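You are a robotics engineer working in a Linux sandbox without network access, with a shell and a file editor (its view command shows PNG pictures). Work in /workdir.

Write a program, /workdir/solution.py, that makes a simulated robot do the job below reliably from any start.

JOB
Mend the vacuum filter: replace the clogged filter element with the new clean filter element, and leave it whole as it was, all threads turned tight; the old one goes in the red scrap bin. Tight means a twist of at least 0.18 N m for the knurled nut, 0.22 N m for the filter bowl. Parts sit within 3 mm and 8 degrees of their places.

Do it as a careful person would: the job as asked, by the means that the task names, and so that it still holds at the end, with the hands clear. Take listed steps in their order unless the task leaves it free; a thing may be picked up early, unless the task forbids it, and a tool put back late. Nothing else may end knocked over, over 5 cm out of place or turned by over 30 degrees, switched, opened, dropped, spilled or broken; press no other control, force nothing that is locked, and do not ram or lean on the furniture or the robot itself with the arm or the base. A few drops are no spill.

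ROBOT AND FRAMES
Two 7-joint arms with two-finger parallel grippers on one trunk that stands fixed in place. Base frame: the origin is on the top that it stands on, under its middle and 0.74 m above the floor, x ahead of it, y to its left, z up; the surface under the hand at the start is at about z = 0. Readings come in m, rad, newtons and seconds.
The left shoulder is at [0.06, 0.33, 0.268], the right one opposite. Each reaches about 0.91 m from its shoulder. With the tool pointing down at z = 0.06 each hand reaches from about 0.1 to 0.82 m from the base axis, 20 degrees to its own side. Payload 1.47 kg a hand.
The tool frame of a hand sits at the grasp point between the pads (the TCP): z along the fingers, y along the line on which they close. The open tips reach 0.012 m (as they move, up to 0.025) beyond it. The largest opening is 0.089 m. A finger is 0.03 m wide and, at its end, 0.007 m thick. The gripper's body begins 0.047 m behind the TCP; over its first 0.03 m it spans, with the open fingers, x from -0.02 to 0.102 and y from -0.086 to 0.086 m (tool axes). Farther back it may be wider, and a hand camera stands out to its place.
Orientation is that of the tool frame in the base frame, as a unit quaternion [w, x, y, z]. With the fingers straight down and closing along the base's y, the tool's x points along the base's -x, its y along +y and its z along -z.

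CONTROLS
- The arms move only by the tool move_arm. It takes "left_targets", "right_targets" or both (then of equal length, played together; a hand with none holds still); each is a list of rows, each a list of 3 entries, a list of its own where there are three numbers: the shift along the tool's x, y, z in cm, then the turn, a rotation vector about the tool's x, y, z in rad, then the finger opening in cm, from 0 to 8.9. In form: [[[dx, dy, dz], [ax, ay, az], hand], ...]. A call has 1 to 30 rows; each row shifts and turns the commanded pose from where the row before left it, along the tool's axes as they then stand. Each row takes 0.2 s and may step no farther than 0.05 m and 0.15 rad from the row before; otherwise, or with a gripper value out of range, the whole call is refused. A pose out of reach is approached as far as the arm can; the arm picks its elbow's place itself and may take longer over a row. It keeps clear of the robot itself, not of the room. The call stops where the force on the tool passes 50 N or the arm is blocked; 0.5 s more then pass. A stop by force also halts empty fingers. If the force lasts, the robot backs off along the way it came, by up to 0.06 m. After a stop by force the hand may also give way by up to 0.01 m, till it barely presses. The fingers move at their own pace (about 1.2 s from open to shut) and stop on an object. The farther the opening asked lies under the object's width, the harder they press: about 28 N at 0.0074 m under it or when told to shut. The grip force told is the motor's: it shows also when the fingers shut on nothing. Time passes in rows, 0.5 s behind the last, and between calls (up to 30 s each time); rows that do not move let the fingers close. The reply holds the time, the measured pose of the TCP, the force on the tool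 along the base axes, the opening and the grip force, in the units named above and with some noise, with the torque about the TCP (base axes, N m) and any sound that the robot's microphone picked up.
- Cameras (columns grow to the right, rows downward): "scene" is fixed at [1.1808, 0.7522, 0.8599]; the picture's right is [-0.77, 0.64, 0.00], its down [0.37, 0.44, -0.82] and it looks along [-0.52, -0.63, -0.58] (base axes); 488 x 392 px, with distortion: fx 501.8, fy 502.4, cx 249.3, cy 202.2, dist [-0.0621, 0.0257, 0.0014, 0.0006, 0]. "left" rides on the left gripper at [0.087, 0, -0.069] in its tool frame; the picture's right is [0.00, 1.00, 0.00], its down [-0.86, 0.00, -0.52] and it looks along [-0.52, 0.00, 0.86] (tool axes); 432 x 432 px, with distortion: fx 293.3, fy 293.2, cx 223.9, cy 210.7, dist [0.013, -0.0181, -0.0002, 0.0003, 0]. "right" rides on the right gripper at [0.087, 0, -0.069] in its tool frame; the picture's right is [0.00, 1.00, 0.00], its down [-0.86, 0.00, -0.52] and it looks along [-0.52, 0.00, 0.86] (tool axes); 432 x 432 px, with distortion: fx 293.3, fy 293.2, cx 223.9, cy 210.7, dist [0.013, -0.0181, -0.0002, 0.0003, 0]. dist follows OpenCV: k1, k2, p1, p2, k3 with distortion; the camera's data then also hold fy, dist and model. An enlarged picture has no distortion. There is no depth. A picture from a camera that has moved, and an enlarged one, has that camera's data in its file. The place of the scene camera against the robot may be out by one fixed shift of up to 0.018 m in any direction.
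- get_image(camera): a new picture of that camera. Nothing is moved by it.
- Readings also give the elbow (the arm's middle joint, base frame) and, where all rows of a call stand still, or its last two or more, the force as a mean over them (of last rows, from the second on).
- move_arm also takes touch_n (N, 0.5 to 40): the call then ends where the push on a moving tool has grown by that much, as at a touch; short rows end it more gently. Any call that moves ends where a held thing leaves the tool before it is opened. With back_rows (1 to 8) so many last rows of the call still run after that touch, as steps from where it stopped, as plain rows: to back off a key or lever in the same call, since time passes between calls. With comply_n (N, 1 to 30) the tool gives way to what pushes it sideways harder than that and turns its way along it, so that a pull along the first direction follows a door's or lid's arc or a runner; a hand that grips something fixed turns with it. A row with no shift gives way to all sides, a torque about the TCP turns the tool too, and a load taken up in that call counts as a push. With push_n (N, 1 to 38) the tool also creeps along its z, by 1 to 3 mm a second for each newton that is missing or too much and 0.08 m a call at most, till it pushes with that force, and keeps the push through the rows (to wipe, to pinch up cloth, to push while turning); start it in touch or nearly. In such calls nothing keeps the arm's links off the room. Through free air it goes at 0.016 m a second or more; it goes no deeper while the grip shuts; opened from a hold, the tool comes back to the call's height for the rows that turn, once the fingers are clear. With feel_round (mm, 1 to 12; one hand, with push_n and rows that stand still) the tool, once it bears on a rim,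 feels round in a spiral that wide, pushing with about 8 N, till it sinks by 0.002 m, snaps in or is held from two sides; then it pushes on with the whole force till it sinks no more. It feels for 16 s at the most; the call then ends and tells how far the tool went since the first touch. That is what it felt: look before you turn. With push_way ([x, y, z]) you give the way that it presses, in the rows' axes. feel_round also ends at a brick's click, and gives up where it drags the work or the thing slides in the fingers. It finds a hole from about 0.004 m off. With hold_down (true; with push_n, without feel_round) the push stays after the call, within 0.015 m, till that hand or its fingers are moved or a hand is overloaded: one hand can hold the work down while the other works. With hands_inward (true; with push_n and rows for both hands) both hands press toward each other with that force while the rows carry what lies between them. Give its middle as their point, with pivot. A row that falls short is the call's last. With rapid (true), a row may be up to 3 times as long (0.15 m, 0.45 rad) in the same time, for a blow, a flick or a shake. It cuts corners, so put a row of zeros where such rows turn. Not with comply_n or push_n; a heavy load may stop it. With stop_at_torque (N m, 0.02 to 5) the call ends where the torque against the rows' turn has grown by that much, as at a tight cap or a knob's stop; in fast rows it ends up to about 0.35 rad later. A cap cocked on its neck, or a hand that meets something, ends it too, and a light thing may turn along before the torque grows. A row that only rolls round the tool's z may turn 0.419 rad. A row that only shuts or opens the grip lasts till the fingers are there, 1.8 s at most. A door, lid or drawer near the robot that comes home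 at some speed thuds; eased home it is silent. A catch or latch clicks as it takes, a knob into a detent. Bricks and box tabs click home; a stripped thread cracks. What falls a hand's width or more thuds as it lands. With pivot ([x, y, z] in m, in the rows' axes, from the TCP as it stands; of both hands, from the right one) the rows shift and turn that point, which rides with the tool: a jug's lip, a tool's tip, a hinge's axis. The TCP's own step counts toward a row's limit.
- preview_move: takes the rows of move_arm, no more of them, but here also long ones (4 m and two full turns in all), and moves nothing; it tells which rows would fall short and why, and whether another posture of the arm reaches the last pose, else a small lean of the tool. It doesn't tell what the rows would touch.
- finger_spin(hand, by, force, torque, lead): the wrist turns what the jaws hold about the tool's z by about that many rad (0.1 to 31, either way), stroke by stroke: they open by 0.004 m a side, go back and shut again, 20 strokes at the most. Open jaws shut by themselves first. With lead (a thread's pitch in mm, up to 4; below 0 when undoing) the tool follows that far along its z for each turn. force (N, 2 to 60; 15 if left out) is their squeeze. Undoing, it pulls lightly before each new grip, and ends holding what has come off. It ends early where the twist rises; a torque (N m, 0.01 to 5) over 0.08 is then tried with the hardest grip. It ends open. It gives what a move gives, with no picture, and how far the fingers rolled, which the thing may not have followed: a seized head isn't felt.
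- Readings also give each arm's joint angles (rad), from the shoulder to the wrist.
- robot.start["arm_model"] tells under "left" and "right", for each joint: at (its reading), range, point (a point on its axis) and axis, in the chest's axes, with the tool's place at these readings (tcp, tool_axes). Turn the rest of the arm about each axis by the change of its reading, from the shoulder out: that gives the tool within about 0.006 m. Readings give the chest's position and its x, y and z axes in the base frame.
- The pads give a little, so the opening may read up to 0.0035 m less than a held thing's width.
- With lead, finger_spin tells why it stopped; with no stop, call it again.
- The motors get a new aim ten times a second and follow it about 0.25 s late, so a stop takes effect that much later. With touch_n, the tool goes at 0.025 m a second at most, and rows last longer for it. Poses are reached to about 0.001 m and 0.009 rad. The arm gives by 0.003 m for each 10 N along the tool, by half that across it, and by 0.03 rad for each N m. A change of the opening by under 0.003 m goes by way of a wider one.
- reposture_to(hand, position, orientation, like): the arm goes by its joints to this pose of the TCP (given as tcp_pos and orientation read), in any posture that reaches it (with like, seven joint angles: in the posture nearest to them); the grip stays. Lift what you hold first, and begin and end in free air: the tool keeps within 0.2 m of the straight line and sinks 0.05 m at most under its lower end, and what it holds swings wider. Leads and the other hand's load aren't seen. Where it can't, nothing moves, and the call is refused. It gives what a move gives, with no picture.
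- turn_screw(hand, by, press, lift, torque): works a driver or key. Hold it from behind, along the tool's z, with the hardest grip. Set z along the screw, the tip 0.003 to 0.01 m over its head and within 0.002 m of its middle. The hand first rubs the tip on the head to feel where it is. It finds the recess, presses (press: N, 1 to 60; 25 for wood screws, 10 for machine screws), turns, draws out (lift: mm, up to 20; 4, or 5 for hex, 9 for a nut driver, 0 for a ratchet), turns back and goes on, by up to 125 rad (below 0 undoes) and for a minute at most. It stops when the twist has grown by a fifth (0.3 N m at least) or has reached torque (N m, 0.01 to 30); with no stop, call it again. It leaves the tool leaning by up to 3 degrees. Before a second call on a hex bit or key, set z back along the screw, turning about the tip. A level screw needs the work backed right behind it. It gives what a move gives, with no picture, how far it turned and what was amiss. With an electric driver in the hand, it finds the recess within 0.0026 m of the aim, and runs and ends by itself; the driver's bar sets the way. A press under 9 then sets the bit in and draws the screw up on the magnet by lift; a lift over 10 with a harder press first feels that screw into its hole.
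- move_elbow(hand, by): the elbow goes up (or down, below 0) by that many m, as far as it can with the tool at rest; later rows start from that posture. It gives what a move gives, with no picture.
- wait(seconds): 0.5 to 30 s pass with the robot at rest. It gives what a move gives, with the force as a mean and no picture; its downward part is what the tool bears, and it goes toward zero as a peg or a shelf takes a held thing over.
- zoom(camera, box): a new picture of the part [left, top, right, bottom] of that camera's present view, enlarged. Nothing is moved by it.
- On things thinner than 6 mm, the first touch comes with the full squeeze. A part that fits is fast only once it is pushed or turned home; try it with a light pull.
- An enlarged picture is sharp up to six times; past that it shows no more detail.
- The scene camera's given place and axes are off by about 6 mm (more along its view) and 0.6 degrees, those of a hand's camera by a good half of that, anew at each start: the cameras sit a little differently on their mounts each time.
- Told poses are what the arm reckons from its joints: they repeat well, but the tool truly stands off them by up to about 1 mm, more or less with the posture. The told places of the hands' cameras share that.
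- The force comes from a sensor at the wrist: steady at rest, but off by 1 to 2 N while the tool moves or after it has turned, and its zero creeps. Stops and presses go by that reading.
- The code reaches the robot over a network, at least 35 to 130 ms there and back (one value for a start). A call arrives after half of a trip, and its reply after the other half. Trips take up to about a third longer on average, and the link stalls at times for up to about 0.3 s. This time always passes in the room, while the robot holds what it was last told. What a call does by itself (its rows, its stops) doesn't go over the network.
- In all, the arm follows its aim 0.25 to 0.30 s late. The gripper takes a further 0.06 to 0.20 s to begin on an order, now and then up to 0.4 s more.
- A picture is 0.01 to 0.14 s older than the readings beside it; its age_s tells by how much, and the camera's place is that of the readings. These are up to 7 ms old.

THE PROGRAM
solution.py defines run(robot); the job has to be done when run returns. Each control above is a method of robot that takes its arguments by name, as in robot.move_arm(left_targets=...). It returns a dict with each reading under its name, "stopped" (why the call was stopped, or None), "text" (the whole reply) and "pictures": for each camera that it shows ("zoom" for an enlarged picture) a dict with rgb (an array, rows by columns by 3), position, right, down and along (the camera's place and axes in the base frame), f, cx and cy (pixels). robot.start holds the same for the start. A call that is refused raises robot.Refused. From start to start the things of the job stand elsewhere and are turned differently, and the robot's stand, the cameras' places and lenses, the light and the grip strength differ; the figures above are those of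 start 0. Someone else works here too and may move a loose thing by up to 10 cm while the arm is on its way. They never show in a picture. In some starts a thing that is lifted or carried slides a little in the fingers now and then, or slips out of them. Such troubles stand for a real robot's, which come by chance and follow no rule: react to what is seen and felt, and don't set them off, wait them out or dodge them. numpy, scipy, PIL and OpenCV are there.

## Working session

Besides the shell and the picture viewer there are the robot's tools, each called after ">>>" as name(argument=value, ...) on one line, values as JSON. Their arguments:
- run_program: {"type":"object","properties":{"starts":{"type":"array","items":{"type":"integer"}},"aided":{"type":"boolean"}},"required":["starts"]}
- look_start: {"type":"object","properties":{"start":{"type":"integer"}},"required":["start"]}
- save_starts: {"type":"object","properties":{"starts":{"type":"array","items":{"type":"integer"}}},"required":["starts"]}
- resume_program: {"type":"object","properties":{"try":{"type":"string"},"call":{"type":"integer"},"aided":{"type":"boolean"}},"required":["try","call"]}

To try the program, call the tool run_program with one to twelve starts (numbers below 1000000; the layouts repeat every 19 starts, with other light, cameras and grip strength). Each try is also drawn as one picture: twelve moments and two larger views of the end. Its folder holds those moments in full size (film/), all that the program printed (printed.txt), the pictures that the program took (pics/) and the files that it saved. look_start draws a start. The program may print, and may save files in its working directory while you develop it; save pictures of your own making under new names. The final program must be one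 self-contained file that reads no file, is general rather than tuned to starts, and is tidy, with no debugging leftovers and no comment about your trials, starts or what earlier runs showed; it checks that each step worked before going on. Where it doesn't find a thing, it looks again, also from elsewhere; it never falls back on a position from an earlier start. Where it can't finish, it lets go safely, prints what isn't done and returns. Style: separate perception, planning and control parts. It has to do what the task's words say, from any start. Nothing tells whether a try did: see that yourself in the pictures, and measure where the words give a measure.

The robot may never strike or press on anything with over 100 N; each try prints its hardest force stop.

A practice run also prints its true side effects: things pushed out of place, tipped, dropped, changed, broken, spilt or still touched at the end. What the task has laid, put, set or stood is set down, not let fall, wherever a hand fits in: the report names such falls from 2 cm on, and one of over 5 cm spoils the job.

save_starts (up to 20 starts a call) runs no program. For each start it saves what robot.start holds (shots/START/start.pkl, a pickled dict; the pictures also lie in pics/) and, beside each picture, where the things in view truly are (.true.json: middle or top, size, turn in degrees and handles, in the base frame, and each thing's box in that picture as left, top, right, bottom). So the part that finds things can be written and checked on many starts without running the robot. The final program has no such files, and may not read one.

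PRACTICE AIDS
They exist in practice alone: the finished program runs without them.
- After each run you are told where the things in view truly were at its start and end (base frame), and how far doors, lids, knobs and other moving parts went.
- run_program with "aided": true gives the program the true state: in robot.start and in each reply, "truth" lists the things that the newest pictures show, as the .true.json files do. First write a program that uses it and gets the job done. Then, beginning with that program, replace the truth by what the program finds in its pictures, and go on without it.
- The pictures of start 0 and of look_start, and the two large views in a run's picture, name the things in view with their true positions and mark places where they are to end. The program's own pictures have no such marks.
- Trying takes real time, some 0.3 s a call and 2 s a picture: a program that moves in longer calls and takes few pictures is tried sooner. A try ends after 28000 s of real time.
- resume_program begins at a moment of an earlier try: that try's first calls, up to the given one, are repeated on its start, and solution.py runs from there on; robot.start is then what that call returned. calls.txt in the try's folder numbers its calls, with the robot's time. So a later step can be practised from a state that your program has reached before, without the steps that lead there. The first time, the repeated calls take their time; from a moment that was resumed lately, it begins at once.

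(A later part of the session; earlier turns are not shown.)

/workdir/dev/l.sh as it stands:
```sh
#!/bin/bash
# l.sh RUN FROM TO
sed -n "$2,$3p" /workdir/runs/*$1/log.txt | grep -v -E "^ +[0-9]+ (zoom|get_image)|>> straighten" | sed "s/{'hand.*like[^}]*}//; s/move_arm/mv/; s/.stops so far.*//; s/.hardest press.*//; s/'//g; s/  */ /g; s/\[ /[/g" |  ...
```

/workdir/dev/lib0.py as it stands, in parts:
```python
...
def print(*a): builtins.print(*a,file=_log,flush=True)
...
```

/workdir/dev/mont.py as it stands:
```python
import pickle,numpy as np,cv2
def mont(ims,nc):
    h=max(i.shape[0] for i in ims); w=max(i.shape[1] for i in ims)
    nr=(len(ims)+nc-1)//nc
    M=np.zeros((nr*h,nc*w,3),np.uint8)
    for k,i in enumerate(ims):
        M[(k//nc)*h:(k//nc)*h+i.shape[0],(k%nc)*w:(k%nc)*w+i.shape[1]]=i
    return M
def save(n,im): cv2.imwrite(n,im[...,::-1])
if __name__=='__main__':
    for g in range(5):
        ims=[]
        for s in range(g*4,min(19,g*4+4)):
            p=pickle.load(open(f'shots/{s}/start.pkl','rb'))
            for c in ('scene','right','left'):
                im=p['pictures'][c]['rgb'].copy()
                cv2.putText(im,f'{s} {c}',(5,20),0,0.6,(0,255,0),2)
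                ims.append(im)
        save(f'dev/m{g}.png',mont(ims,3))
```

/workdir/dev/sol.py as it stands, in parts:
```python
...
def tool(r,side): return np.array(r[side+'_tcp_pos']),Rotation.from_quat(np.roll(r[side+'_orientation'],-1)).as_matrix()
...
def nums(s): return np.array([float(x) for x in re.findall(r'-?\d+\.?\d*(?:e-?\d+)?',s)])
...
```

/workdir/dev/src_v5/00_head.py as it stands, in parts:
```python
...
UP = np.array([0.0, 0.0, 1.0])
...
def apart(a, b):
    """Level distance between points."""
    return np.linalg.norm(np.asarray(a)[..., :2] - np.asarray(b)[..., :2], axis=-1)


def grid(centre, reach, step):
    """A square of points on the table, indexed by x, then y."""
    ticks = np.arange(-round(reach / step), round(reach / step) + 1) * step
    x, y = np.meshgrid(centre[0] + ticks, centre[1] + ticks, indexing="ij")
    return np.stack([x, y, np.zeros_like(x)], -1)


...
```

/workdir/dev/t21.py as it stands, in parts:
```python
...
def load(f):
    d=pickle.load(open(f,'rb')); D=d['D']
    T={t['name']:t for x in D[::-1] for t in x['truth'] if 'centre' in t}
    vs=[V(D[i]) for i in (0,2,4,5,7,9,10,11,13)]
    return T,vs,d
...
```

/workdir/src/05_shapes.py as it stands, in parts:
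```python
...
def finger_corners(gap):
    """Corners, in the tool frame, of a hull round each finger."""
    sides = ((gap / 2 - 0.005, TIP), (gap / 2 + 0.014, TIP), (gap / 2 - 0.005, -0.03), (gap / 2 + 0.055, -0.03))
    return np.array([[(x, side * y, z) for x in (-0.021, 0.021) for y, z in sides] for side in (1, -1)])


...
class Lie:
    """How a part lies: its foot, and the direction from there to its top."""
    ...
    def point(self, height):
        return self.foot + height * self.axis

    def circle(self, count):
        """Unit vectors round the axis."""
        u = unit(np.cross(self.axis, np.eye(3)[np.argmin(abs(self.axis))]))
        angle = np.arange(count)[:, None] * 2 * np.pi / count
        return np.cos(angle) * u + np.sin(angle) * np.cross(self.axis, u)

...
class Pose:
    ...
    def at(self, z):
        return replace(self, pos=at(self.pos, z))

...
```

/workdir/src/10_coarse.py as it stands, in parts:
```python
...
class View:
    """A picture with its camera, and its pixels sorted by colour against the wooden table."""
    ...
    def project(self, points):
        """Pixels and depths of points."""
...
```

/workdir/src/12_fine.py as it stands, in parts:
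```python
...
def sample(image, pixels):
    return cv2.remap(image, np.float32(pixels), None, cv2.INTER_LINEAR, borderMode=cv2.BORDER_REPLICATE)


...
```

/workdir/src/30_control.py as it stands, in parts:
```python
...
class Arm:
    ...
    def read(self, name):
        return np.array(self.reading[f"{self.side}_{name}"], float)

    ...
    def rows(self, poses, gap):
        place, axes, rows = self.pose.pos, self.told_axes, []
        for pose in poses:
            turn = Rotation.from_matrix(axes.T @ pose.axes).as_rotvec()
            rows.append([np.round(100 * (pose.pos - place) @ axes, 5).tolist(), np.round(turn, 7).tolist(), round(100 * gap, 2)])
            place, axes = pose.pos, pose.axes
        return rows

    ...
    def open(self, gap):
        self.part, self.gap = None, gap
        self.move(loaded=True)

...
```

>>> run_program(starts=[290,291,292,293,294,295,296,297,298,299,303,304])

```text
start 290: the program ran to its end; ended at 558 s after 350 calls; force stops 0; side effects: none; picture: runs/039_start290/film.png
truly, at the start (base frame, m): clean filter element middle [0.519, -0.107, 0.028], turned 29.0 degrees; baffle cap middle [0.39, -0.07, 0.1], turned -90.0 degrees; knurled nut middle [0.39, -0.07, 0.114], turned -90.0 degrees; filter bowl middle [0.39, -0.07, 0.088], turned -90.0 degrees; clogged filter element middle [0.39, -0.07, 0.07], turned -90.0 degrees; red scrap bin middle [0.227, 0.071, 0.038], turned -62.0 degrees; leaflet middle [0.679, 0.005, 0.133], turned -83.0 degrees
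truly, at the end (base frame, m): clean filter element middle [0.39, -0.07, 0.07], turned 33.0 degrees; baffle cap middle [0.39, -0.07, 0.1], turned -98.0 degrees; knurled nut middle [0.39, -0.07, 0.114], turned 127.0 degrees; filter bowl middle [0.39, -0.07, 0.088], turned 54.0 degrees; clogged filter element middle [0.243, 0.076, 0.031], turned 64.0 degrees; red scrap bin top [0.239, 0.077, 0.003], turned -62.0 degrees; red scrap bin middle [0.227, 0.071, 0.038], turned -62.0 degrees; leaflet middle [0.679, 0.005, 0.133], turned -83.0 degrees
!! pick_up the clean element is not where it was
The element is changed, nut and bowl are tight, and the old element is in the bin.

start 291: the program ran to its end; ended at 613 s after 363 calls; force stops 0; side effects: none; picture: runs/039_start291/film.png
truly, at the start (base frame, m): clean filter element middle [0.441, 0.005, 0.028], turned 81.0 degrees; baffle cap middle [0.58, -0.04, 0.1], turned 180.0 degrees; knurled nut middle [0.58, -0.04, 0.114], turned 180.0 degrees; filter bowl middle [0.58, -0.04, 0.088], turned 180.0 degrees; clogged filter element middle [0.58, -0.04, 0.07], turned -180.0 degrees; red scrap bin top [0.809, -0.001, 0.003], turned -149.0 degrees; leaflet middle [0.703, -0.243, 0.133], turned 171.0 degrees
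truly, at the end (base frame, m): clean filter element middle [0.58, -0.04, 0.07], turned 86.0 degrees; baffle cap middle [0.58, -0.04, 0.1], turned -171.0 degrees; knurled nut middle [0.58, -0.04, 0.114], turned -23.0 degrees; filter bowl middle [0.58, -0.04, 0.088], turned -45.0 degrees; clogged filter element middle [0.82, -0.004, 0.031], turned -141.0 degrees; red scrap bin top [0.809, -0.001, 0.003], turned -149.0 degrees; leaflet middle [0.703, -0.243, 0.133], turned 171.0 degrees; red scrap bin middle [0.803, 0.01, 0.038], turned -149.0 degrees
The element is changed, nut and bowl are tight, and the old element is in the bin.

start 292: the program ran to its end; ended at 738 s after 405 calls; force stops 0; side effects: none; picture: runs/039_start292/film.png
truly, at the start (base frame, m): clean filter element middle [0.031, -0.082, 0.028], turned 27.0 degrees; baffle cap middle [0.14, 0.08, 0.1], turned -90.0 degrees; knurled nut middle [0.14, 0.08, 0.114], turned -90.0 degrees; filter bowl middle [0.14, 0.08, 0.088], turned -90.0 degrees; clogged filter element middle [0.14, 0.08, 0.07], turned -90.0 degrees; leaflet middle [0.39, 0.2, 0.133], turned -96.0 degrees
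truly, at the end (base frame, m): clean filter element middle [0.14, 0.08, 0.07], turned -35.0 degrees; baffle cap middle [0.14, 0.08, 0.1], turned -138.0 degrees; knurled nut middle [0.14, 0.08, 0.114], turned 132.0 degrees; filter bowl middle [0.14, 0.08, 0.088], turned 58.0 degrees; clogged filter element middle [0.03, 0.212, 0.031], turned -72.0 degrees; red scrap bin top [0.021, 0.201, 0.003], turned -82.0 degrees; red scrap bin middle [0.008, 0.199, 0.038], turned -82.0 degrees; leaflet middle [0.39, 0.2, 0.133], turned -96.0 degrees
!! pick_up the clogged element is not where it was
The element is changed, nut and bowl are tight, and the old element is in the bin.

start 293: the program ran to its end; ended at 623 s after 370 calls; force stops 0; side effects: none; picture: runs/039_start293/film.png
truly, at the start (base frame, m): clean filter element middle [0.192, -0.132, 0.028], turned -73.0 degrees; baffle cap middle [0.24, -0.02, 0.1], turned -90.0 degrees; knurled nut middle [0.24, -0.02, 0.114], turned -90.0 degrees; filter bowl middle [0.24, -0.02, 0.088], turned -90.0 degrees; clogged filter element middle [0.24, -0.02, 0.07], turned -90.0 degrees; red scrap bin top [0.236, 0.164, 0.003], turned -112.0 degrees; leaflet middle [0.471, -0.116, 0.133], turned -88.0 degrees; red scrap bin middle [0.224, 0.169, 0.038], turned -112.0 degrees
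truly, at the end (base frame, m): clean filter element middle [0.24, -0.02, 0.07], turned 126.0 degrees; baffle cap middle [0.24, -0.02, 0.1], turned 95.0 degrees; knurled nut middle [0.24, -0.02, 0.114], turned 0.0 degrees; filter bowl middle [0.24, -0.02, 0.088], turned 57.0 degrees; clogged filter element middle [0.239, 0.16, 0.031], turned -159.0 degrees; red scrap bin top [0.236, 0.164, 0.003], turned -112.0 degrees; leaflet middle [0.471, -0.116, 0.133], turned -88.0 degrees; red scrap bin middle [0.224, 0.169, 0.038], turned -112.0 degrees
The element is changed, nut and bowl are tight, and the old element is in the bin.

start 294: the program ran to its end; ended at 328 s after 171 calls; force stops 0; side effects: none; picture: runs/039_start294/film.png
truly, at the start (base frame, m): clean filter element middle [0.12, -0.118, 0.028], turned 5.0 degrees; baffle cap middle [0.226, -0.042, 0.1], turned -135.0 degrees; knurled nut middle [0.226, -0.042, 0.114], turned -135.0 degrees; filter bowl middle [0.226, -0.042, 0.088], turned -135.0 degrees; clogged filter element middle [0.226, -0.042, 0.07], turned -135.0 degrees; red scrap bin top [0.353, 0.044, 0.003], turned -174.0 degrees; red scrap bin middle [0.351, 0.057, 0.038], turned -174.0 degrees; leaflet middle [0.393, -0.265, 0.133], turned -143.0 degrees
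truly, at the end (base frame, m): clean filter element middle [0.12, -0.118, 0.028], turned 5.0 degrees; baffle cap middle [0.226, -0.042, 0.1], turned -135.0 degrees; knurled nut middle [0.226, -0.042, 0.114], turned -135.0 degrees; filter bowl middle [0.226, -0.042, 0.088], turned -135.0 degrees; clogged filter element middle [0.226, -0.042, 0.07], turned -135.0 degrees; red scrap bin middle [0.351, 0.057, 0.038], turned -174.0 degrees; leaflet middle [0.393, -0.265, 0.133], turned -143.0 degrees
!! calibrate the filter is not in sight
!! calibrate the filter is not in sight
!! survey the filter is not in sight
!! calibrate the filter is not in sight
!! survey the filter is not in sight
!! calibrate the filter is not in sight
!! survey the filter is not in sight
!! calibrate the filter is not in sight
Stopped because the filter is not in sight. Not done: find the filter and the scrap bin; find the clean element; take off the filter bowl; take off the knurled nut; take off the baffle cap; put the clogged element in the bin; fit the clean element; fit the baffle cap; fit the knurled nut; fit the filter bowl; take the hand away.

start 295: the program ran to its end; ended at 538 s after 314 calls; force stops 0; side effects: none; picture: runs/039_start295/film.png
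truly, at the start (base frame, m): clean filter element middle [0.24, -0.178, 0.028], turned 14.0 degrees; baffle cap middle [0.29, -0.07, 0.1], turned -90.0 degrees; knurled nut middle [0.29, -0.07, 0.114], turned -90.0 degrees; filter bowl middle [0.29, -0.07, 0.088], turned -90.0 degrees; clogged filter element middle [0.29, -0.07, 0.07], turned -90.0 degrees; red scrap bin top [0.228, 0.152, 0.003], turned -90.0 degrees; leaflet middle [0.52, -0.075, 0.133], turned -108.0 degrees; red scrap bin middle [0.215, 0.152, 0.038], turned -90.0 degrees
truly, at the end (base frame, m): clean filter element middle [0.29, -0.07, 0.07], turned 109.0 degrees; baffle cap middle [0.29, -0.071, 0.1], turned -44.0 degrees; knurled nut middle [0.29, -0.07, 0.114], turned 64.0 degrees; filter bowl middle [0.29, -0.07, 0.088], turned 60.0 degrees; clogged filter element middle [0.233, 0.153, 0.031], turned 167.0 degrees; red scrap bin top [0.228, 0.152, 0.003], turned -90.0 degrees; leaflet middle [0.52, -0.075, 0.133], turned -108.0 degrees; red scrap bin middle [0.215, 0.152, 0.038], turned -90.0 degrees
The element is changed, nut and bowl are tight, and the old element is in the bin.

start 296: the program ran to its end; ended at 555 s after 346 calls; force stops 0; side effects: none; picture: runs/039_start296/film.png
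truly, at the start (base frame, m): clean filter element middle [0.1, -0.097, 0.028], turned -174.0 degrees; baffle cap middle [0.297, 0.028, 0.1], turned -135.0 degrees; knurled nut middle [0.297, 0.028, 0.114], turned -135.0 degrees; filter bowl middle [0.297, 0.028, 0.088], turned -135.0 degrees; clogged filter element middle [0.297, 0.028, 0.07], turned -135.0 degrees; red scrap bin top [0.432, 0.267, 0.003], turned -164.0 degrees; leaflet middle [0.445, -0.168, 0.133], turned -115.0 degrees; red scrap bin middle [0.428, 0.28, 0.038], turned -164.0 degrees
truly, at the end (base frame, m): clean filter element middle [0.297, 0.028, 0.07], turned -152.0 degrees; baffle cap middle [0.297, 0.029, 0.1], turned -22.0 degrees; knurled nut middle [0.297, 0.028, 0.114], turned 58.0 degrees; filter bowl middle [0.297, 0.028, 0.088], turned 3.0 degrees; clogged filter element middle [0.429, 0.26, 0.031], turned -170.0 degrees; leaflet middle [0.445, -0.168, 0.133], turned -115.0 degrees; red scrap bin middle [0.428, 0.28, 0.038], turned -164.0 degrees
!! pick_up the clean element is not where it was
The element is changed, nut and bowl are tight, and the old element is in the bin.

start 297: the program ran to its end; ended at 571 s after 328 calls; force stops 0; side effects: none; picture: runs/039_start297/film.png
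truly, at the start (base frame, m): clean filter element middle [0.351, -0.197, 0.028], turned 36.0 degrees; baffle cap middle [0.39, 0.03, 0.1], turned -90.0 degrees; knurled nut middle [0.39, 0.03, 0.114], turned -90.0 degrees; filter bowl middle [0.39, 0.03, 0.088], turned -90.0 degrees; clogged filter element middle [0.39, 0.03, 0.07], turned -90.0 degrees; red scrap bin top [0.263, 0.193, 0.003], turned -128.0 degrees; red scrap bin middle [0.253, 0.201, 0.038], turned -128.0 degrees
truly, at the end (base frame, m): clean filter element middle [0.39, 0.03, 0.07], turned 58.0 degrees; baffle cap middle [0.39, 0.03, 0.1], turned -88.0 degrees; knurled nut middle [0.39, 0.03, 0.114], turned 95.0 degrees; filter bowl middle [0.39, 0.03, 0.088], turned 46.0 degrees; clogged filter element middle [0.268, 0.186, 0.031], turned 143.0 degrees; red scrap bin top [0.263, 0.193, 0.003], turned -128.0 degrees; red scrap bin middle [0.253, 0.201, 0.038], turned -128.0 degrees; leaflet middle [0.698, 0.006, 0.133], turned -87.0 degrees
The element is changed, nut and bowl are tight, and the old element is in the bin.

start 298: the program ran to its end; ended at 595 s after 382 calls; force stops 0; side effects: none; picture: runs/039_start298/film.png
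truly, at the start (base frame, m): clean filter element middle [0.471, -0.062, 0.028], turned -112.0 degrees; baffle cap middle [0.58, -0.04, 0.1], turned 180.0 degrees; knurled nut middle [0.58, -0.04, 0.114], turned 180.0 degrees; filter bowl middle [0.58, -0.04, 0.088], turned 180.0 degrees; clogged filter element middle [0.58, -0.04, 0.07], turned -180.0 degrees; red scrap bin top [0.749, 0.053, 0.003], turned -159.0 degrees; leaflet middle [0.538, -0.303, 0.133], turned -174.0 degrees
truly, at the end (base frame, m): clean filter element middle [0.58, -0.04, 0.07], turned -104.0 degrees; baffle cap middle [0.58, -0.04, 0.1], turned 170.0 degrees; knurled nut middle [0.58, -0.04, 0.114], turned -65.0 degrees; filter bowl middle [0.58, -0.04, 0.088], turned -48.0 degrees; clogged filter element middle [0.752, 0.047, 0.031], turned 91.0 degrees; red scrap bin top [0.749, 0.053, 0.003], turned -159.0 degrees; red scrap bin middle [0.744, 0.066, 0.038], turned -159.0 degrees; leaflet middle [0.538, -0.303, 0.133], turned -174.0 degrees
!! pick_up the baffle cap is not where it was
The element is changed, nut and bowl are tight, and the old element is in the bin.

start 299: the program ran to its end; ended at 519 s after 307 calls; force stops 0; side effects: none; picture: runs/039_start299/film.png
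truly, at the start (base frame, m): clean filter element middle [0.402, -0.211, 0.028], turned 16.0 degrees; baffle cap middle [0.39, -0.07, 0.1], turned -90.0 degrees; knurled nut middle [0.39, -0.07, 0.114], turned -90.0 degrees; filter bowl middle [0.39, -0.07, 0.088], turned -90.0 degrees; clogged filter element middle [0.39, -0.07, 0.07], turned -90.0 degrees; red scrap bin top [0.268, 0.176, 0.003], turned -93.0 degrees; red scrap bin middle [0.255, 0.177, 0.038], turned -93.0 degrees; leaflet middle [0.594, -0.022, 0.133], turned -94.0 degrees
truly, at the end (base frame, m): clean filter element middle [0.39, -0.069, 0.07], turned 35.0 degrees; baffle cap middle [0.39, -0.069, 0.1], turned -89.0 degrees; knurled nut middle [0.39, -0.07, 0.114], turned 121.0 degrees; filter bowl middle [0.39, -0.07, 0.088], turned 57.0 degrees; clogged filter element middle [0.273, 0.17, 0.031], turned -175.0 degrees; red scrap bin top [0.268, 0.176, 0.003], turned -93.0 degrees; leaflet middle [0.594, -0.022, 0.133], turned -94.0 degrees; red scrap bin middle [0.255, 0.177, 0.038], turned -93.0 degrees
The element is changed, nut and bowl are tight, and the old element is in the bin.

start 303: the program ran to its end; ended at 550 s after 321 calls; force stops 0; side effects: none; picture: runs/039_start303/film.png
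truly, at the start (base frame, m): clean filter element middle [0.47, -0.062, 0.028], turned -159.0 degrees; baffle cap middle [0.58, -0.04, 0.1], turned 180.0 degrees; knurled nut middle [0.58, -0.04, 0.114], turned 180.0 degrees; filter bowl middle [0.58, -0.04, 0.088], turned 180.0 degrees; clogged filter element middle [0.58, -0.04, 0.07], turned -180.0 degrees; red scrap bin top [0.861, 0.05, 0.003], turned 163.0 degrees; leaflet middle [0.629, -0.257, 0.133], turned -169.0 degrees
truly, at the end (base frame, m): clean filter element middle [0.58, -0.04, 0.07], turned -150.0 degrees; baffle cap middle [0.581, -0.04, 0.1], turned 180.0 degrees; knurled nut middle [0.58, -0.04, 0.114], turned 165.0 degrees; filter bowl middle [0.58, -0.04, 0.088], turned -49.0 degrees; clogged filter element middle [0.864, 0.055, 0.031], turned 111.0 degrees; red scrap bin top [0.861, 0.05, 0.003], turned 163.0 degrees; leaflet middle [0.629, -0.257, 0.133], turned -169.0 degrees; red scrap bin middle [0.865, 0.063, 0.038], turned 163.0 degrees
The element is changed, nut and bowl are tight, and the old element is in the bin.

start 304: the program ran to its end; ended at 543 s after 319 calls; force stops 0; side effects: none; picture: runs/039_start304/film.png
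truly, at the start (base frame, m): clean filter element middle [0.459, -0.031, 0.028], turned 105.0 degrees; baffle cap middle [0.58, -0.04, 0.1], turned 180.0 degrees; knurled nut middle [0.58, -0.04, 0.114], turned 180.0 degrees; filter bowl middle [0.58, -0.04, 0.088], turned 180.0 degrees; clogged filter element middle [0.58, -0.04, 0.07], turned -180.0 degrees; red scrap bin top [0.705, 0.075, 0.003], turned 162.0 degrees; leaflet middle [0.621, -0.278, 0.133], turned -173.0 degrees; red scrap bin middle [0.709, 0.088, 0.038], turned 162.0 degrees
truly, at the end (base frame, m): clean filter element middle [0.581, -0.04, 0.07], turned 119.0 degrees; baffle cap middle [0.58, -0.04, 0.1], turned -126.0 degrees; knurled nut middle [0.58, -0.04, 0.114], turned 40.0 degrees; filter bowl middle [0.58, -0.04, 0.088], turned -51.0 degrees; clogged filter element middle [0.703, 0.071, 0.031], turned 67.0 degrees; red scrap bin top [0.705, 0.075, 0.003], turned 162.0 degrees; red scrap bin middle [0.709, 0.088, 0.038], turned 162.0 degrees; leaflet middle [0.621, -0.278, 0.133], turned -173.0 degrees
The element is changed, nut and bowl are tight, and the old element is in the bin.
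```

```bash
cd /workdir && W=170 dev/l.sh 039_start294 1 400 | grep -E "=|!!|>> (survey|calib)" | head -80
```

```text
>> survey []
 = first_views [] [.,.,.,.] 0.1s
 = find_filter [] [[0.225 -0.04 0. ],[0.23 -0.07 0. ],[0.005 0.01 0. ]] 0.7s
 = find_filter [] [[0.22 -0.04 0. ],[0.27 0.32 0. ],[0.29 0.345 0. ]] 0.1s
 = find_bin [] [[0.35 0.054 0. ],3.2812] 1.0s
 = find_filter [] [] 0.2s
>> calibrate [[0.225 -0.04 0. ],[0.225 -0.04 0.31 ],0.0030]
 = fit_near [knurled nut] [0.3952,Lie[226.3 -46.4 104. ][-0. -0. 1.]] 0.2s
 = fit_near [knurled nut] [0.8183,Lie[221.6 -39.4 101.6][-0. 0. 1.]] 0.2s
 = fit_near [knurled nut] [0.4153,Lie[230.4 -39.8 102.7][0. 0. 1.]] 0.2s
 = fit_near [knurled nut] [0.4351,Lie[230.8 -42.1 102.8][0. -0. 1.]] 0.2s
 = fit_near [knurled nut] [0.4164,Lie[226.1 -37. 101.6][0. 0. 1.]] 0.2s
 = fit_near [knurled nut] [0.4773,Lie[221.7 -44.2 102. ][-0. -0. 1.]] 0.2s
!! calibrate Trouble(the filter is not in sight)
>> survey []
 = find_filter [] [[0.225 -0.04 0. ],[0.01 -0.005 0. ],[-0.015 0.015 0. ]] 0.9s
 = find_filter [] [[0.22 -0.04 0. ],[0.27 0.32 0. ],[0.29 0.345 0. ]] 0.1s
 = find_bin [] [[0.348 0.054 0. ],3.2812] 1.2s
 = find_filter [] [] 0.2s
>> calibrate [[0.01 -0.005 0. ],[0.155 -0.04 0.31 ],0.0030]
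 = fit_near [knurled nut] [0.1294,Lie[13.8 -24.9 105.3][0. 0. 1.]] 0.2s
 = fit_near [knurled nut] [0.1244,Lie[16.6 -26.2 105. ][-0. 0. 1.]] 0.2s
 = fit_near [knurled nut] [0.0816,Lie[1.2 -31.5 105.2][0. 0. 1.]] 0.2s
 = fit_near [knurled nut] [0.1357,Lie[26.7 -29.7 106. ][-0. -0. 1.]] 0.2s
 = fit_near [knurled nut] [0.1754,Lie[13.5 -27.4 102.3][-0. 0. 1.]] 0.2s
 = fit_near [knurled nut] [0.1170,Lie[5.7 -24.7 106.2][-0. -0. 1.]] 0.2s
!! calibrate Trouble(the filter is not in sight)
>> survey []
 = find_filter [] [[0.225 -0.04 0. ],[0.015 -0.01 0. ],[-0.005 0.015 0. ]] 1.2s
 = find_filter [] [[0.22 -0.04 0. ],[0.27 0.32 0. ],[0.29 0.345 0. ]] 0.1s
 = find_bin [] [[0.35 0.054 0. ],3.2812] 1.4s
 = find_filter [] [[0.225 -0.04 0. ],[0.24 -0.01 0. ],[-0.035 -0.09 0. ]] 0.3s
!! survey Trouble(the filter is not in sight)
>> survey []
 = find_filter [] [[0.225 -0.04 0. ],[0.005 -0.01 0. ],[-0.005 0.02 0. ]] 1.6s
 = find_filter [] [[0.22 -0.04 0. ],[0.27 0.32 0. ],[0.29 0.345 0. ]] 0.1s
 = find_bin [] [[0.348 0.054 0. ],3.2812] 1.8s
 = find_filter [] [] 0.3s
>> calibrate [[0.29 0.345 0. ],[0.34 0.345 0.31 ],0.0030]
 = fit_near [knurled nut] [0.0262,Lie[301.4 361.3 106.1][0. -0. 1.]] 0.2s
 = fit_near [knurled nut] [0.0232,Lie[266.3 339. 106.1][0. 0. 1.]] 0.2s
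 = fit_near [knurled nut] [0.0293,Lie[306.2 343.6 106.2][-0. 0. 1.]] 0.3s
 = fit_near [knurled nut] [0.0277,Lie[313.3 347.3 105.7][0. -0. 1.]] 0.2s
 = fit_near [knurled nut] [0.0229,Lie[271.6 346. 106.1][-0. -0. 1.]] 0.2s
 = fit_near [knurled nut] [0.0256,Lie[303.2 335.5 106.2][0. -0. 1.]] 0.3s
!! calibrate Trouble(the filter is not in sight)
>> survey []
 = find_filter [] [[0.225 -0.04 0. ],[0.005 -0.01 0. ],[-0.005 0.02 0. ]] 2.3s
 = find_filter [] [[0.22 -0.04 0. ],[0.27 0.32 0. ],[0.29 0.345 0. ]] 0.1s
 = find_bin [] [[0.348 0.054 0. ],3.2812] 2.9s
 = find_filter [] [[0.23 -0.045 0. ],[0.255 -0.025 0. ],[0.23 -0.075 0. ]] 0.4s
!! survey Trouble(the filter is not in sight)
>> survey []
 = find_filter [] [[0.225 -0.04 0. ],[0.005 -0.01 0. ],[-0.005 0.02 0. ]] 2.0s
 = find_filter [] [[0.22 -0.04 0. ],[0.27 0.32 0. ],[0.29 0.345 0. ]] 0.1s
 = find_bin [] [[0.354 0.054 0. ],3.2114] 1.9s
 = find_filter [] [] 0.3s
>> calibrate [[0.3301 0.2259 0. ],[0.33 0.225 0.31 ],0.0030]
 = fit_near [knurled nut] [0.0486,Lie[319.1 203.5 106.4][-0. 0. 1.]] 0.2s
 = fit_near [knurled nut] [0.0283,Lie[343.3 215.8 105.8][-0. 0. 1.]] 0.2s
 = fit_near [knurled nut] [0.0246,Lie[307.4 229.4 105.5][-0. -0. 1.]] 0.3s
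 = fit_near [knurled nut] [0.0298,Lie[312.9 229.7 106.2][-0. 0. 1.]] 0.2s
 = fit_near [knurled nut] [0.0255,Lie[334.1 209.5 105.6][-0. 0. 1.]] 0.2s
 = fit_near [knurled nut] [0.0324,Lie[340.3 237.2 106.2][0. 0. 1.]] 0.2s
!! calibrate Trouble(the filter is not in sight)
>> survey []
 = find_filter [] [[0.225 -0.04 0. ],[0.005 -0.01 0. ],[-0.005 0.02 0. ]] 1.9s
 = find_filter [] [[0.22 -0.04 0. ],[0.27 0.32 0. ],[0.29 0.345 0. ]] 0.1s
 = find_bin [] [[0.354 0.054 0. ],3.2114] 2.0s
 = find_filter [] [[0.225 -0.045 0. ],[0.255 -0.035 0. ],[0.22 -0.075 0. ]] 0.4s
!! survey Trouble(the filter is not in sight)
>> survey []
 = find_filter [] [[0.225 -0.04 0. ],[0.005 -0.01 0. ],[-0.005 0.02 0. ]] 2.8s
 = find_filter [] [[0.22 -0.04 0. ],[0.27 0.32 0. ],[0.29 0.345 0. ]] 0.1s
 = find_bin [] [[0.35 0.054 0. ],3.2812] 3.0s
 = find_filter [] [] 0.3s
>> calibrate [[0.225 -0.04 0. ],[0.225 -0.04 0.31 ],0.0030]
 = fit_near [knurled nut] [0.3916,Lie[226.1 -46.5 103.9][-0. 0. 1.]] 0.2s
 = fit_near [knurled nut] [0.4067,Lie[221.9 -39.3 101.6][-0. 0. 1.]] 0.2s
 = fit_near [knurled nut] [0.4096,Lie[230.2 -40.1 102.8][0. -0. 1.]] 0.2s
```

```bash
cd /workdir && python3 - <<'E'
import pickle,numpy as np
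from PIL import Image
f=open('runs/039_start294/rec.pkl','rb'); ims=[]
while True:
    try: n,name,k,r=pickle.load(f)
    except EOFError: break
    if n==0: ims.append(Image.fromarray(np.asarray(r['pictures']['scene']['rgb'])).resize((330,330)))
    if name in('zoom',) and len(ims)<10 or name=='get_image' and 18<n<25:
        p=list(r['pictures'].values())[0]; ims.append(Image.fromarray(np.asarray(p['rgb'])).resize((330,330))); print(n,name,k)
W=Image.new('RGB',(1650,660))
for i,m in enumerate(ims[:10]): W.paste(m,(330*(i%5),330*(i//5)))
W.save('/tmp/a294.png')
E
```

```text
19 get_image {'camera': 'left'}
21 get_image {'camera': 'left'}
23 get_image {'camera': 'left'}
24 zoom {'camera': 'left', 'box': [185, 105, 260, 180]}
26 zoom {'camera': 'left', 'box': [186, 105, 261, 180]}
28 zoom {'camera': 'left', 'box': [186, 106, 261, 181]}
30 zoom {'camera': 'left', 'box': [186, 105, 261, 180]}
32 zoom {'camera': 'left', 'box': [186, 105, 261, 180]}
34 zoom {'camera': 'left', 'box': [186, 105, 261, 180]}
```

View /tmp/a294.png

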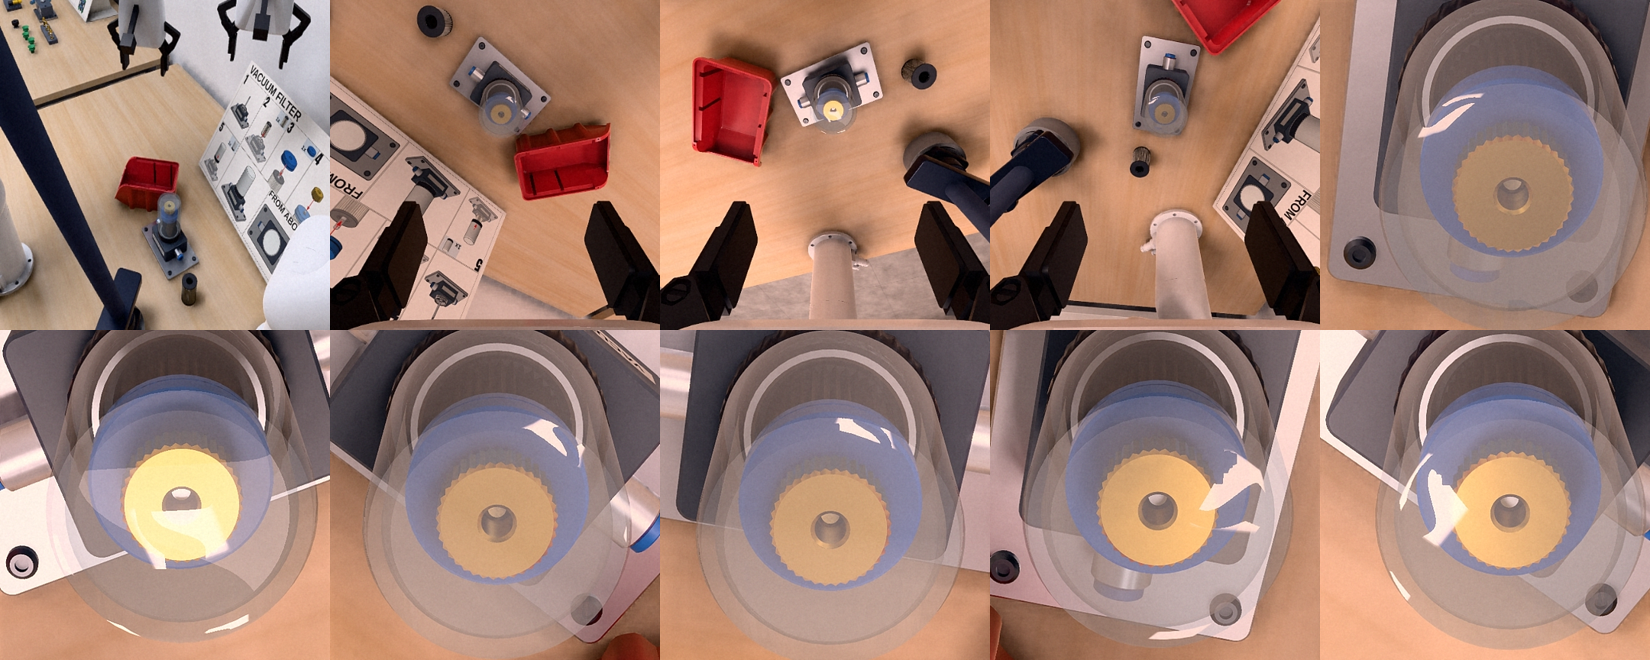

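```bash
cd /workdir && ls shots | wc -l; ls runs/*/rec.pkl | wc -l; df -h . | tail -1; nproc; cat dev/sol.py; cat > dev/c1.py <<'E'
import pickle,glob,numpy as np,cv2,sys
from scipy import ndimage
from multiprocessing import Pool
def chroma(rgb):
    rgb=cv2.GaussianBlur(np.asarray(rgb).astype(np.float32),(0,0),0.8)
    r,g,b=np.moveaxis(np.log(rgb+12),-1,0); w=r-b
    return w,2*g-r-b-0.3*(w-0.2),rgb.mean(-1)
def mode(rgb):
    w,y,l=chroma(rgb); m=l>70
    H,we,ye=np.histogram2d(w[m],y[m],[np.arange(-.3,1.1,.01),np.arange(-.4,.3,.005)])
    H=ndimage.gaussian_filter(H,3); i,j=np.unravel_index(H.argmax(),H.shape)
    near=m&(abs(w-we[i])<.1)&(abs(y-ye[j])<.05)
    return we[i],ye[j],np.median(l[near]),near.mean()
def one(p):
    if 'rec' in p: r=pickle.load(open(p,'rb'))[3]
    else: r=pickle.load(open(p,'rb'))
    return [(p,c,*mode(r['pictures'][c]['rgb'])) for c in('left','right','scene')]
if __name__=='__main__':
    seen={}
    for p in glob.glob('/workdir/runs/*/rec.pkl'): seen[int(p.split('start')[1].split('/')[0].split('_')[0])]=p
    for p in glob.glob('/workdir/shots/*/start.pkl'): seen[int(p.split('/')[-2])]=p
    R=sum(Pool(4).map(one,list(seen.values())),[]); pickle.dump(R,open('/tmp/c1.pkl','wb'))
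    print(len(seen))
    for c in('left','right','scene'):
        A=np.array([r[2:] for r in R if r[1]==c]); print(c); print(np.round(np.percentile(A,[0,1,5,25,50,75,95,99,100],axis=0).T,2))
E
python3 dev/c1.py
```

```text
19
108
/dev/vda        252G   11G   71G  14% /
2
import os; os.environ["OMP_NUM_THREADS"]=os.environ["OPENBLAS_NUM_THREADS"]="1"
import sys,types,glob,pickle,time,numpy as np,cv2
sys.path.insert(0,'/workdir/dev')
from mont import mont,save
from state import records
S=types.ModuleType('sol_'); sys.modules['sol_']=S
exec(compile(''.join(open(f).read() for f in sorted(glob.glob('/workdir/src/*.py'))),'/workdir/solution.py','exec'),S.__dict__)
globals().update({k:v for k,v in S.__dict__.items() if not k.startswith('__')})
np.set_printoptions(precision=3,suppress=True,linewidth=200)
NAMES={'filter bowl':BOWL,'knurled nut':NUT,'baffle cap':CAP,'clean filter element':NEW,'clogged filter element':OLD}
def tool(r,side): return np.array(r[side+'_tcp_pos']),Rotation.from_quat(np.roll(r[side+'_orientation'],-1)).as_matrix()
def draw(view,part,lies,size=400,text=''):
    k=size/view.rgb.shape[0]; im=cv2.resize(view.rgb,None,fx=k,fy=k,interpolation=cv2.INTER_AREA if k<1 else cv2.INTER_CUBIC)
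    for lie,col in zip(lies,((0,255,0),(255,0,255),(255,255,0))):
        for u,v in (view.project(part_edges(part,lie,view.eye)[0])[0]+.5)*k-.5: cv2.circle(im,(int(round(u)),int(round(v))),0,col,-1)
    cv2.putText(im,text,(2,12),0,.45,(0,255,0)); return im
def calls(run): return {n:(name,k,r) for n,name,k,r in records(glob.glob(f'/workdir/runs/*{run}')[-1].split('/')[-1])}
def zoomview(C,n,shift=0.0): return View(C[n][2]['pictures']['zoom'],shift)
def asview(d): v=object.__new__(View); v.__dict__.update(d); return v
def dataset(kind):
    out=[]
    for f in sorted(glob.glob('/workdir/runs/*/ds.pkl')):
        with open(f,'rb') as h:
            try:
                while True:
                    x=pickle.load(h)
                    if x[0]==kind: out.append((f.split('/')[-2],{p.name:p for p in NAMES.values()}[x[1]],x[2],[asview(d) for d in x[3]],*x[4:]))
            except EOFError: pass
    return out
import re,os
def nums(s): return np.array([float(x) for x in re.findall(r'-?\d+\.?\d*(?:e-?\d+)?',s)])
def exams(pattern):
    """(run, call, part, views, middle, logged match, logged lie) of each examine in the runs."""
    out=[]
    for d in sorted(glob.glob(f'/workdir/runs/{pattern}')):
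        if not os.path.exists(d+'/exams.pkl'):
            res=[]; shift=None; z=[]; C=None
            for l in open(d+'/log.txt'):
                if '= stud' in l: shift=nums(l)[3:]
                elif l.startswith('>> examine'): name=l.split('[')[1].split(',')[0]; mid=nums(l); z=[]
                elif ' zoom ' in l: z.append(int(l.split()[0]))
                elif '= fit_anyhow' in l and shift is not None:
                    C=C or calls(d.split('/')[-1]); vs=[]
                    for n in z:
                        cam=C[n][1]['camera']; m=n-1
                        while isinstance(C[m][2],str) or cam+'_tcp_pos' not in C[m][2]: m-=1
                        vs.append((C[n][2]['pictures']['zoom'],tool(C[m][2],cam)[1]@shift))
                    res.append((z[0],name,vs,mid,nums(l)))
            pickle.dump(res,open(d+'/exams.pkl','wb'))
        for n,name,vs,mid,x in pickle.load(open(d+'/exams.pkl','rb')):
            out.append((d.split('/')[-1],n,{p.name:p for p in NAMES.values()}[name],[View(*v) for v in vs],mid,x[0],Lie(x[1:4]/1e3,unit(x[4:7]))))
    return out
def revive(x):
    if isinstance(x,list): return [revive(i) for i in x]
    if not isinstance(x,tuple): return x
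    if x[0]=='@part': return {p.name:p for p in NAMES.values()}[x[1]]
    if x[0]=='@tuple': return tuple(revive(i) for i in x[1])
    o=object.__new__(getattr(S,x[1])); o.__dict__.update({k:revive(v) for k,v in x[3].items()}); return o
def fits(pattern):
    return [(f.split('/')[-2],n,name,revive(a),revive(r)) for f in sorted(glob.glob(f'/workdir/runs/{pattern}/fits.pkl')) for n,name,a,r in pickle.load(open(f,'rb'))]
def crop(v,p,lie,size=400,text=''):
    c,d=v.project(lie.middle(p)); h=(np.hypot(p.radius,p.height/2)+.002)*v.focal[0]/d; k=size/(2*h)
    im=cv2.warpAffine(v.rgb,np.array([[k,0,size/2-k*c[0]],[0,k,size/2-k*c[1]]]),(size,size),flags=cv2.INTER_CUBIC)
    for u,w in (v.project(part_edges(p,lie,v.eye)[0])[0]-c)*k+size/2: cv2.circle(im,(int(round(u)),int(round(w))),1,(255,0,0),-1)
    cv2.putText(im,text,(2,12),0,.45,(0,255,0)); return immultiprocessing.pool.RemoteTraceback: 
"""
Traceback (most recent call last):
  File "/workdir/dev/c1.py", line 17, in one
    return [(p,c,*mode(r['pictures'][c]['rgb'])) for c in('left','right','scene')]
                       ~~~~~~~~~~~~~^^^
KeyError: 'left'
"""

The above exception was the direct cause of the following exception:

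Traceback (most recent call last):
  File "/workdir/dev/c1.py", line 22, in <module>
    R=sum(Pool(4).map(one,list(seen.values())),[]); pickle.dump(R,open('/tmp/c1.pkl','wb'))
          ~~~~~~~~~~~^^^^^^^^^^^^^^^^^^^^^^^^^
KeyError: 'left'
```

```bash
cd /workdir && sed -i "s/for c in('left','right','scene')\]/for c in('left','right','scene') if r['time_s']==0]/" dev/c1.py && python3 dev/c1.py && python3 - <<'E'
import pickle,numpy as np
R=pickle.load(open('/tmp/c1.pkl','rb'))
for r in sorted(R,key=lambda r:-abs(r[3]+.01)/.04-abs(r[2]-.38)/.1)[:14]: print(r[0][-24:],r[1],np.round(r[2:],2))
E
ls runs/*/fits.pkl | wc -l; ls runs/*/exams.pkl | wc -l; ls dev; grep -l fits.pkl dev/*.py
```

```text
102
left
[[-9.0000e-02 -9.0000e-02 -3.0000e-02  8.0000e-02  2.8000e-01  3.4000e-01
   4.2000e-01  4.8000e-01  5.7000e-01]
 [-1.8000e-01 -8.0000e-02 -6.0000e-02 -2.0000e-02  0.0000e+00  2.0000e-02
   5.0000e-02  9.0000e-02  9.0000e-02]
 [ 1.2372e+02  1.3507e+02  1.3965e+02  1.5844e+02  1.6869e+02  1.8386e+02
   1.9773e+02  2.0757e+02  2.2651e+02]
 [ 3.1000e-01  3.3000e-01  3.5000e-01  4.4000e-01  5.3000e-01  6.7000e-01
   7.1000e-01  7.3000e-01  7.4000e-01]]
right
[[-5.0000e-02 -5.0000e-02 -2.0000e-02  3.0000e-02  2.7000e-01  3.2000e-01
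   3.9000e-01  4.1000e-01  5.1000e-01]
 [-8.0000e-02 -6.0000e-02 -4.0000e-02 -2.0000e-02  0.0000e+00  3.0000e-02
   6.0000e-02  7.0000e-02  7.0000e-02]
 [ 1.0744e+02  1.3265e+02  1.4074e+02  1.5430e+02  1.7027e+02  1.8318e+02
   2.0031e+02  2.1211e+02  2.1400e+02]
 [ 3.1000e-01  3.2000e-01  3.5000e-01  4.4000e-01  5.2000e-01  5.5000e-01
   6.0000e-01  6.3000e-01  6.5000e-01]]
scene
[[-1.5000e-01 -1.0000e-01 -8.0000e-02  0.0000e+00  5.0000e-02  3.0000e-01
   3.6000e-01  4.0000e-01  4.2000e-01]
 [-1.1000e-01 -5.0000e-02 -4.0000e-02 -0.0000e+00  2.0000e-02  4.0000e-02
   8.0000e-02  1.1000e-01  1.9000e-01]
 [ 1.2915e+02  1.3293e+02  1.3955e+02  1.5755e+02  1.7096e+02  1.8681e+02
   2.0813e+02  2.2422e+02  2.5246e+02]
 [ 3.4000e-01  3.9000e-01  4.1000e-01  4.4000e-01  4.7000e-01  5.0000e-01
   5.4000e-01  5.9000e-01  6.1000e-01]]
uns/032_start224/rec.pkl scene [5.0000e-02 1.9000e-01 1.3858e+02 4.9000e-01]
rkdir/shots/16/start.pkl scene [-1.0000e-01  1.1000e-01  1.6017e+02  4.9000e-01]
orkdir/shots/2/start.pkl scene [-1.5000e-01  7.0000e-02  1.7354e+02  4.6000e-01]
rkdir/shots/15/start.pkl left [-8.0000e-02  9.0000e-02  1.9427e+02  4.2000e-01]
uns/038_start280/rec.pkl left [-9.0000e-02  9.0000e-02  1.9553e+02  3.3000e-01]
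uns/033_start221/rec.pkl scene [-9.0000e-02  8.0000e-02  1.9686e+02  4.7000e-01]
uns/033_start217/rec.pkl scene [-1.0000e-01  8.0000e-02  1.9064e+02  4.5000e-01]
uns/033_start217/rec.pkl left [-9.0000e-02  8.0000e-02  1.7952e+02  4.2000e-01]
uns/039_start294/rec.pkl left [  0.57  -0.18 167.62   0.54]
uns/037_start273/rec.pkl scene [-4.0000e-02  7.0000e-02  2.0203e+02  5.1000e-01]
orkdir/shots/4/start.pkl right [-5.0000e-02  6.0000e-02  2.1211e+02  3.9000e-01]
orkdir/shots/9/start.pkl scene [-1.0000e-02  8.0000e-02  1.5752e+02  4.7000e-01]
uns/035_start230/rec.pkl scene [-7.00e-02  5.00e-02  1.97e+02  5.40e-01]
orkdir/shots/4/start.pkl left [-5.0000e-02  6.0000e-02  2.0288e+02  4.3000e-01]
7
18
abuse.py
build.sh
c1.py
cfg.py
cont.py
data.py
drops.py
e1.py
e2.py
e3.py
e4.py
e40.py
e41.py
e42.py
e43.py
e44.py
e45.py
e5.py
e6.py
ed.py
fits.py
fr.py
hs.py
l.sh
lg.sh
lib0.py
lib1.py
m.png
m0.png
m1.png
m2.png
m3.png
m4.png
mk.sh
mont.py
p1.py
pics.py
probe1.py
probe2.py
res.py
show.py
slides.py
slips.py
sol.py
src_v1
src_v2
src_v3
src_v4
src_v5
state.py
states
t1.py
t10.py
t11.py
t12.py
t13.py
t14.py
t15.py
t16.py
t17.py
t18.py
t19.py
t2.py
t20.py
t21.py
t22.py
t23.py
t24.py
t25.py
t26.py
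t27.py
t28.py
t29.py
t3.py
t4.py
t5.py
t6.py
t7.py
t8.py
t9.py
tq.py
wrap.py
dev/fits.py
dev/sol.py
dev/t20.py
```

```bash
cd /workdir/dev && cat > c2.py <<'E'
from sol import *
from c1 import chroma
from multiprocessing import Pool
def one(d):
    out=dict(run=d.split('/')[-1],wide=[],zoom=[])
    f=open(d+'/rec.pkl','rb')
    try:
        while len(out['zoom'])<6:
            n,name,k,r=pickle.load(f)
            if n==0:
                if r['time_s']>0: return None
                out['start']=r['pictures']
            if name=='get_image' and not out['zoom']:
                c=k['camera']; p,a=tool(r if c+'_tcp_pos' in r else last,c); out['wide'].append((c,r['pictures'][c],finger_corners(.089)@a.T+p))
            if name=='zoom': out['zoom'].append((k['camera'],r['pictures']['zoom']))
            if isinstance(r,dict) and 'left_tcp_pos' in r: last=r
    except EOFError: return None
    L=open(d+'/log.txt').read().split('\n')
    out['fits']=[nums(l) for l in L if '= fit_near [knurled' in l][:6]
    return out if len(out['wide'])>=10 and len(out['fits'])==6 else None
if __name__=='__main__':
    seen={}
    for p in sorted(glob.glob('/workdir/runs/*/rec.pkl')):
        o=one(p[:-8])
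        if o: seen[o['run'].split('start')[1]]=o
    pickle.dump(list(seen.values()),open('/tmp/c2.pkl','wb')); print(len(seen))
E
python3 c2.py; cat > c3.py <<'E'
from sol import *
from c1 import chroma
D=pickle.load(open('/tmp/c2.pkl','rb')); rows=[]
def col(pic,pts,f=np.median):
    v=View(pic); px=v.project(pts)[0]; w,y,l=chroma(v.rgb); return [f(sample(np.float32(a),px[None])) for a in (w,y,l)]
for o in D:
    x=o['fits'][0]; stud=at(x[1:4]/1e3,0)
    pts=grid(stud,.13,.01).reshape(-1,3); pts=pts[apart(pts,stud)>.09]
    wood=np.median([col(p,pts) for c,p,h in o['wide'][-3:]],0)
    g=[];b=[]
    for (c,p),x in zip(o['zoom'],o['fits']):
        lie=Lie(x[1:4]/1e3,UP); g.append(col(p,lie.point(.016)+.009*lie.circle(32))); b.append(col(p,lie.point(0)+.018*lie.circle(32)))
    g=np.array(g);b=np.array(b)
    rows.append((o['run'],*wood,*(np.median(g,0)-wood)[:2],g[:,1].min()-wood[1],*(np.median(b,0)-wood)[:2]))
A=np.array([r[1:] for r in rows]); print('wood w,y,l | gold dw dy mindy | blue dw dy'); print(np.percentile(A,[0,2,10,50,90,98,100],axis=0)); print(A.std(0)); print(np.corrcoef(A.T))
for r in sorted(rows,key=lambda r:-abs(r[2])/.035-abs(r[1]-.35)/.06)[:8]: print(r[0],np.array(r[1:]))
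E
python3 c3.py
```

```text
32
wood w,y,l | gold dw dy mindy | blue dw dy
[[  0.222  -0.182 100.341  -0.139   0.117   0.08   -0.789   0.069]
 [  0.231  -0.106 116.161  -0.118   0.117   0.081  -0.786   0.073]
 [  0.253  -0.054 128.387  -0.064   0.123   0.083  -0.76    0.077]
 [  0.303  -0.011 151.096   0.043   0.166   0.118  -0.72    0.091]
 [  0.39    0.027 168.044   0.115   0.188   0.125  -0.688   0.104]
 [  0.473   0.046 177.576   0.131   0.194   0.13   -0.548   0.115]
 [  0.574   0.049 181.457   0.133   0.199   0.131  -0.535   0.124]]
[ 0.066  0.041 16.011  0.071  0.024  0.015  0.052  0.012]
[[ 1.    -0.642 -0.237 -0.389 -0.19  -0.015  0.109 -0.368]
 [-0.642  1.     0.388  0.286  0.112 -0.05   0.039  0.086]
 [-0.237  0.388  1.     0.259 -0.006 -0.155  0.109 -0.283]
 [-0.389  0.286  0.259  1.     0.915  0.698 -0.508  0.285]
 [-0.19   0.112 -0.006  0.915  1.     0.767 -0.546  0.427]
 [-0.015 -0.05  -0.155  0.698  0.767  1.    -0.361  0.236]
 [ 0.109  0.039  0.109 -0.508 -0.546 -0.361  1.    -0.404]
 [-0.368  0.086 -0.283  0.285  0.427  0.236 -0.404  1.   ]]
039_start294 [  0.574  -0.182 126.439  -0.064   0.151   0.113  -0.699   0.083]
039_start299 [  0.222   0.049 143.976   0.09    0.176   0.124  -0.707   0.098]
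039_start291 [  0.236   0.042 156.962   0.127   0.188   0.116  -0.73    0.1  ]
039_start298 [  0.266  -0.056 125.857   0.027   0.162   0.103  -0.772   0.102]
038_start283 [  0.262   0.043 164.744  -0.036   0.129   0.08   -0.705   0.076]
037_start253 [  0.242   0.029 168.411   0.129   0.181   0.121  -0.71    0.102]
039_start304 [  0.303  -0.06  153.475   0.053   0.175   0.124  -0.738   0.109]
038_start280 [  0.294  -0.043 141.487   0.096   0.173   0.125  -0.704   0.085]
```

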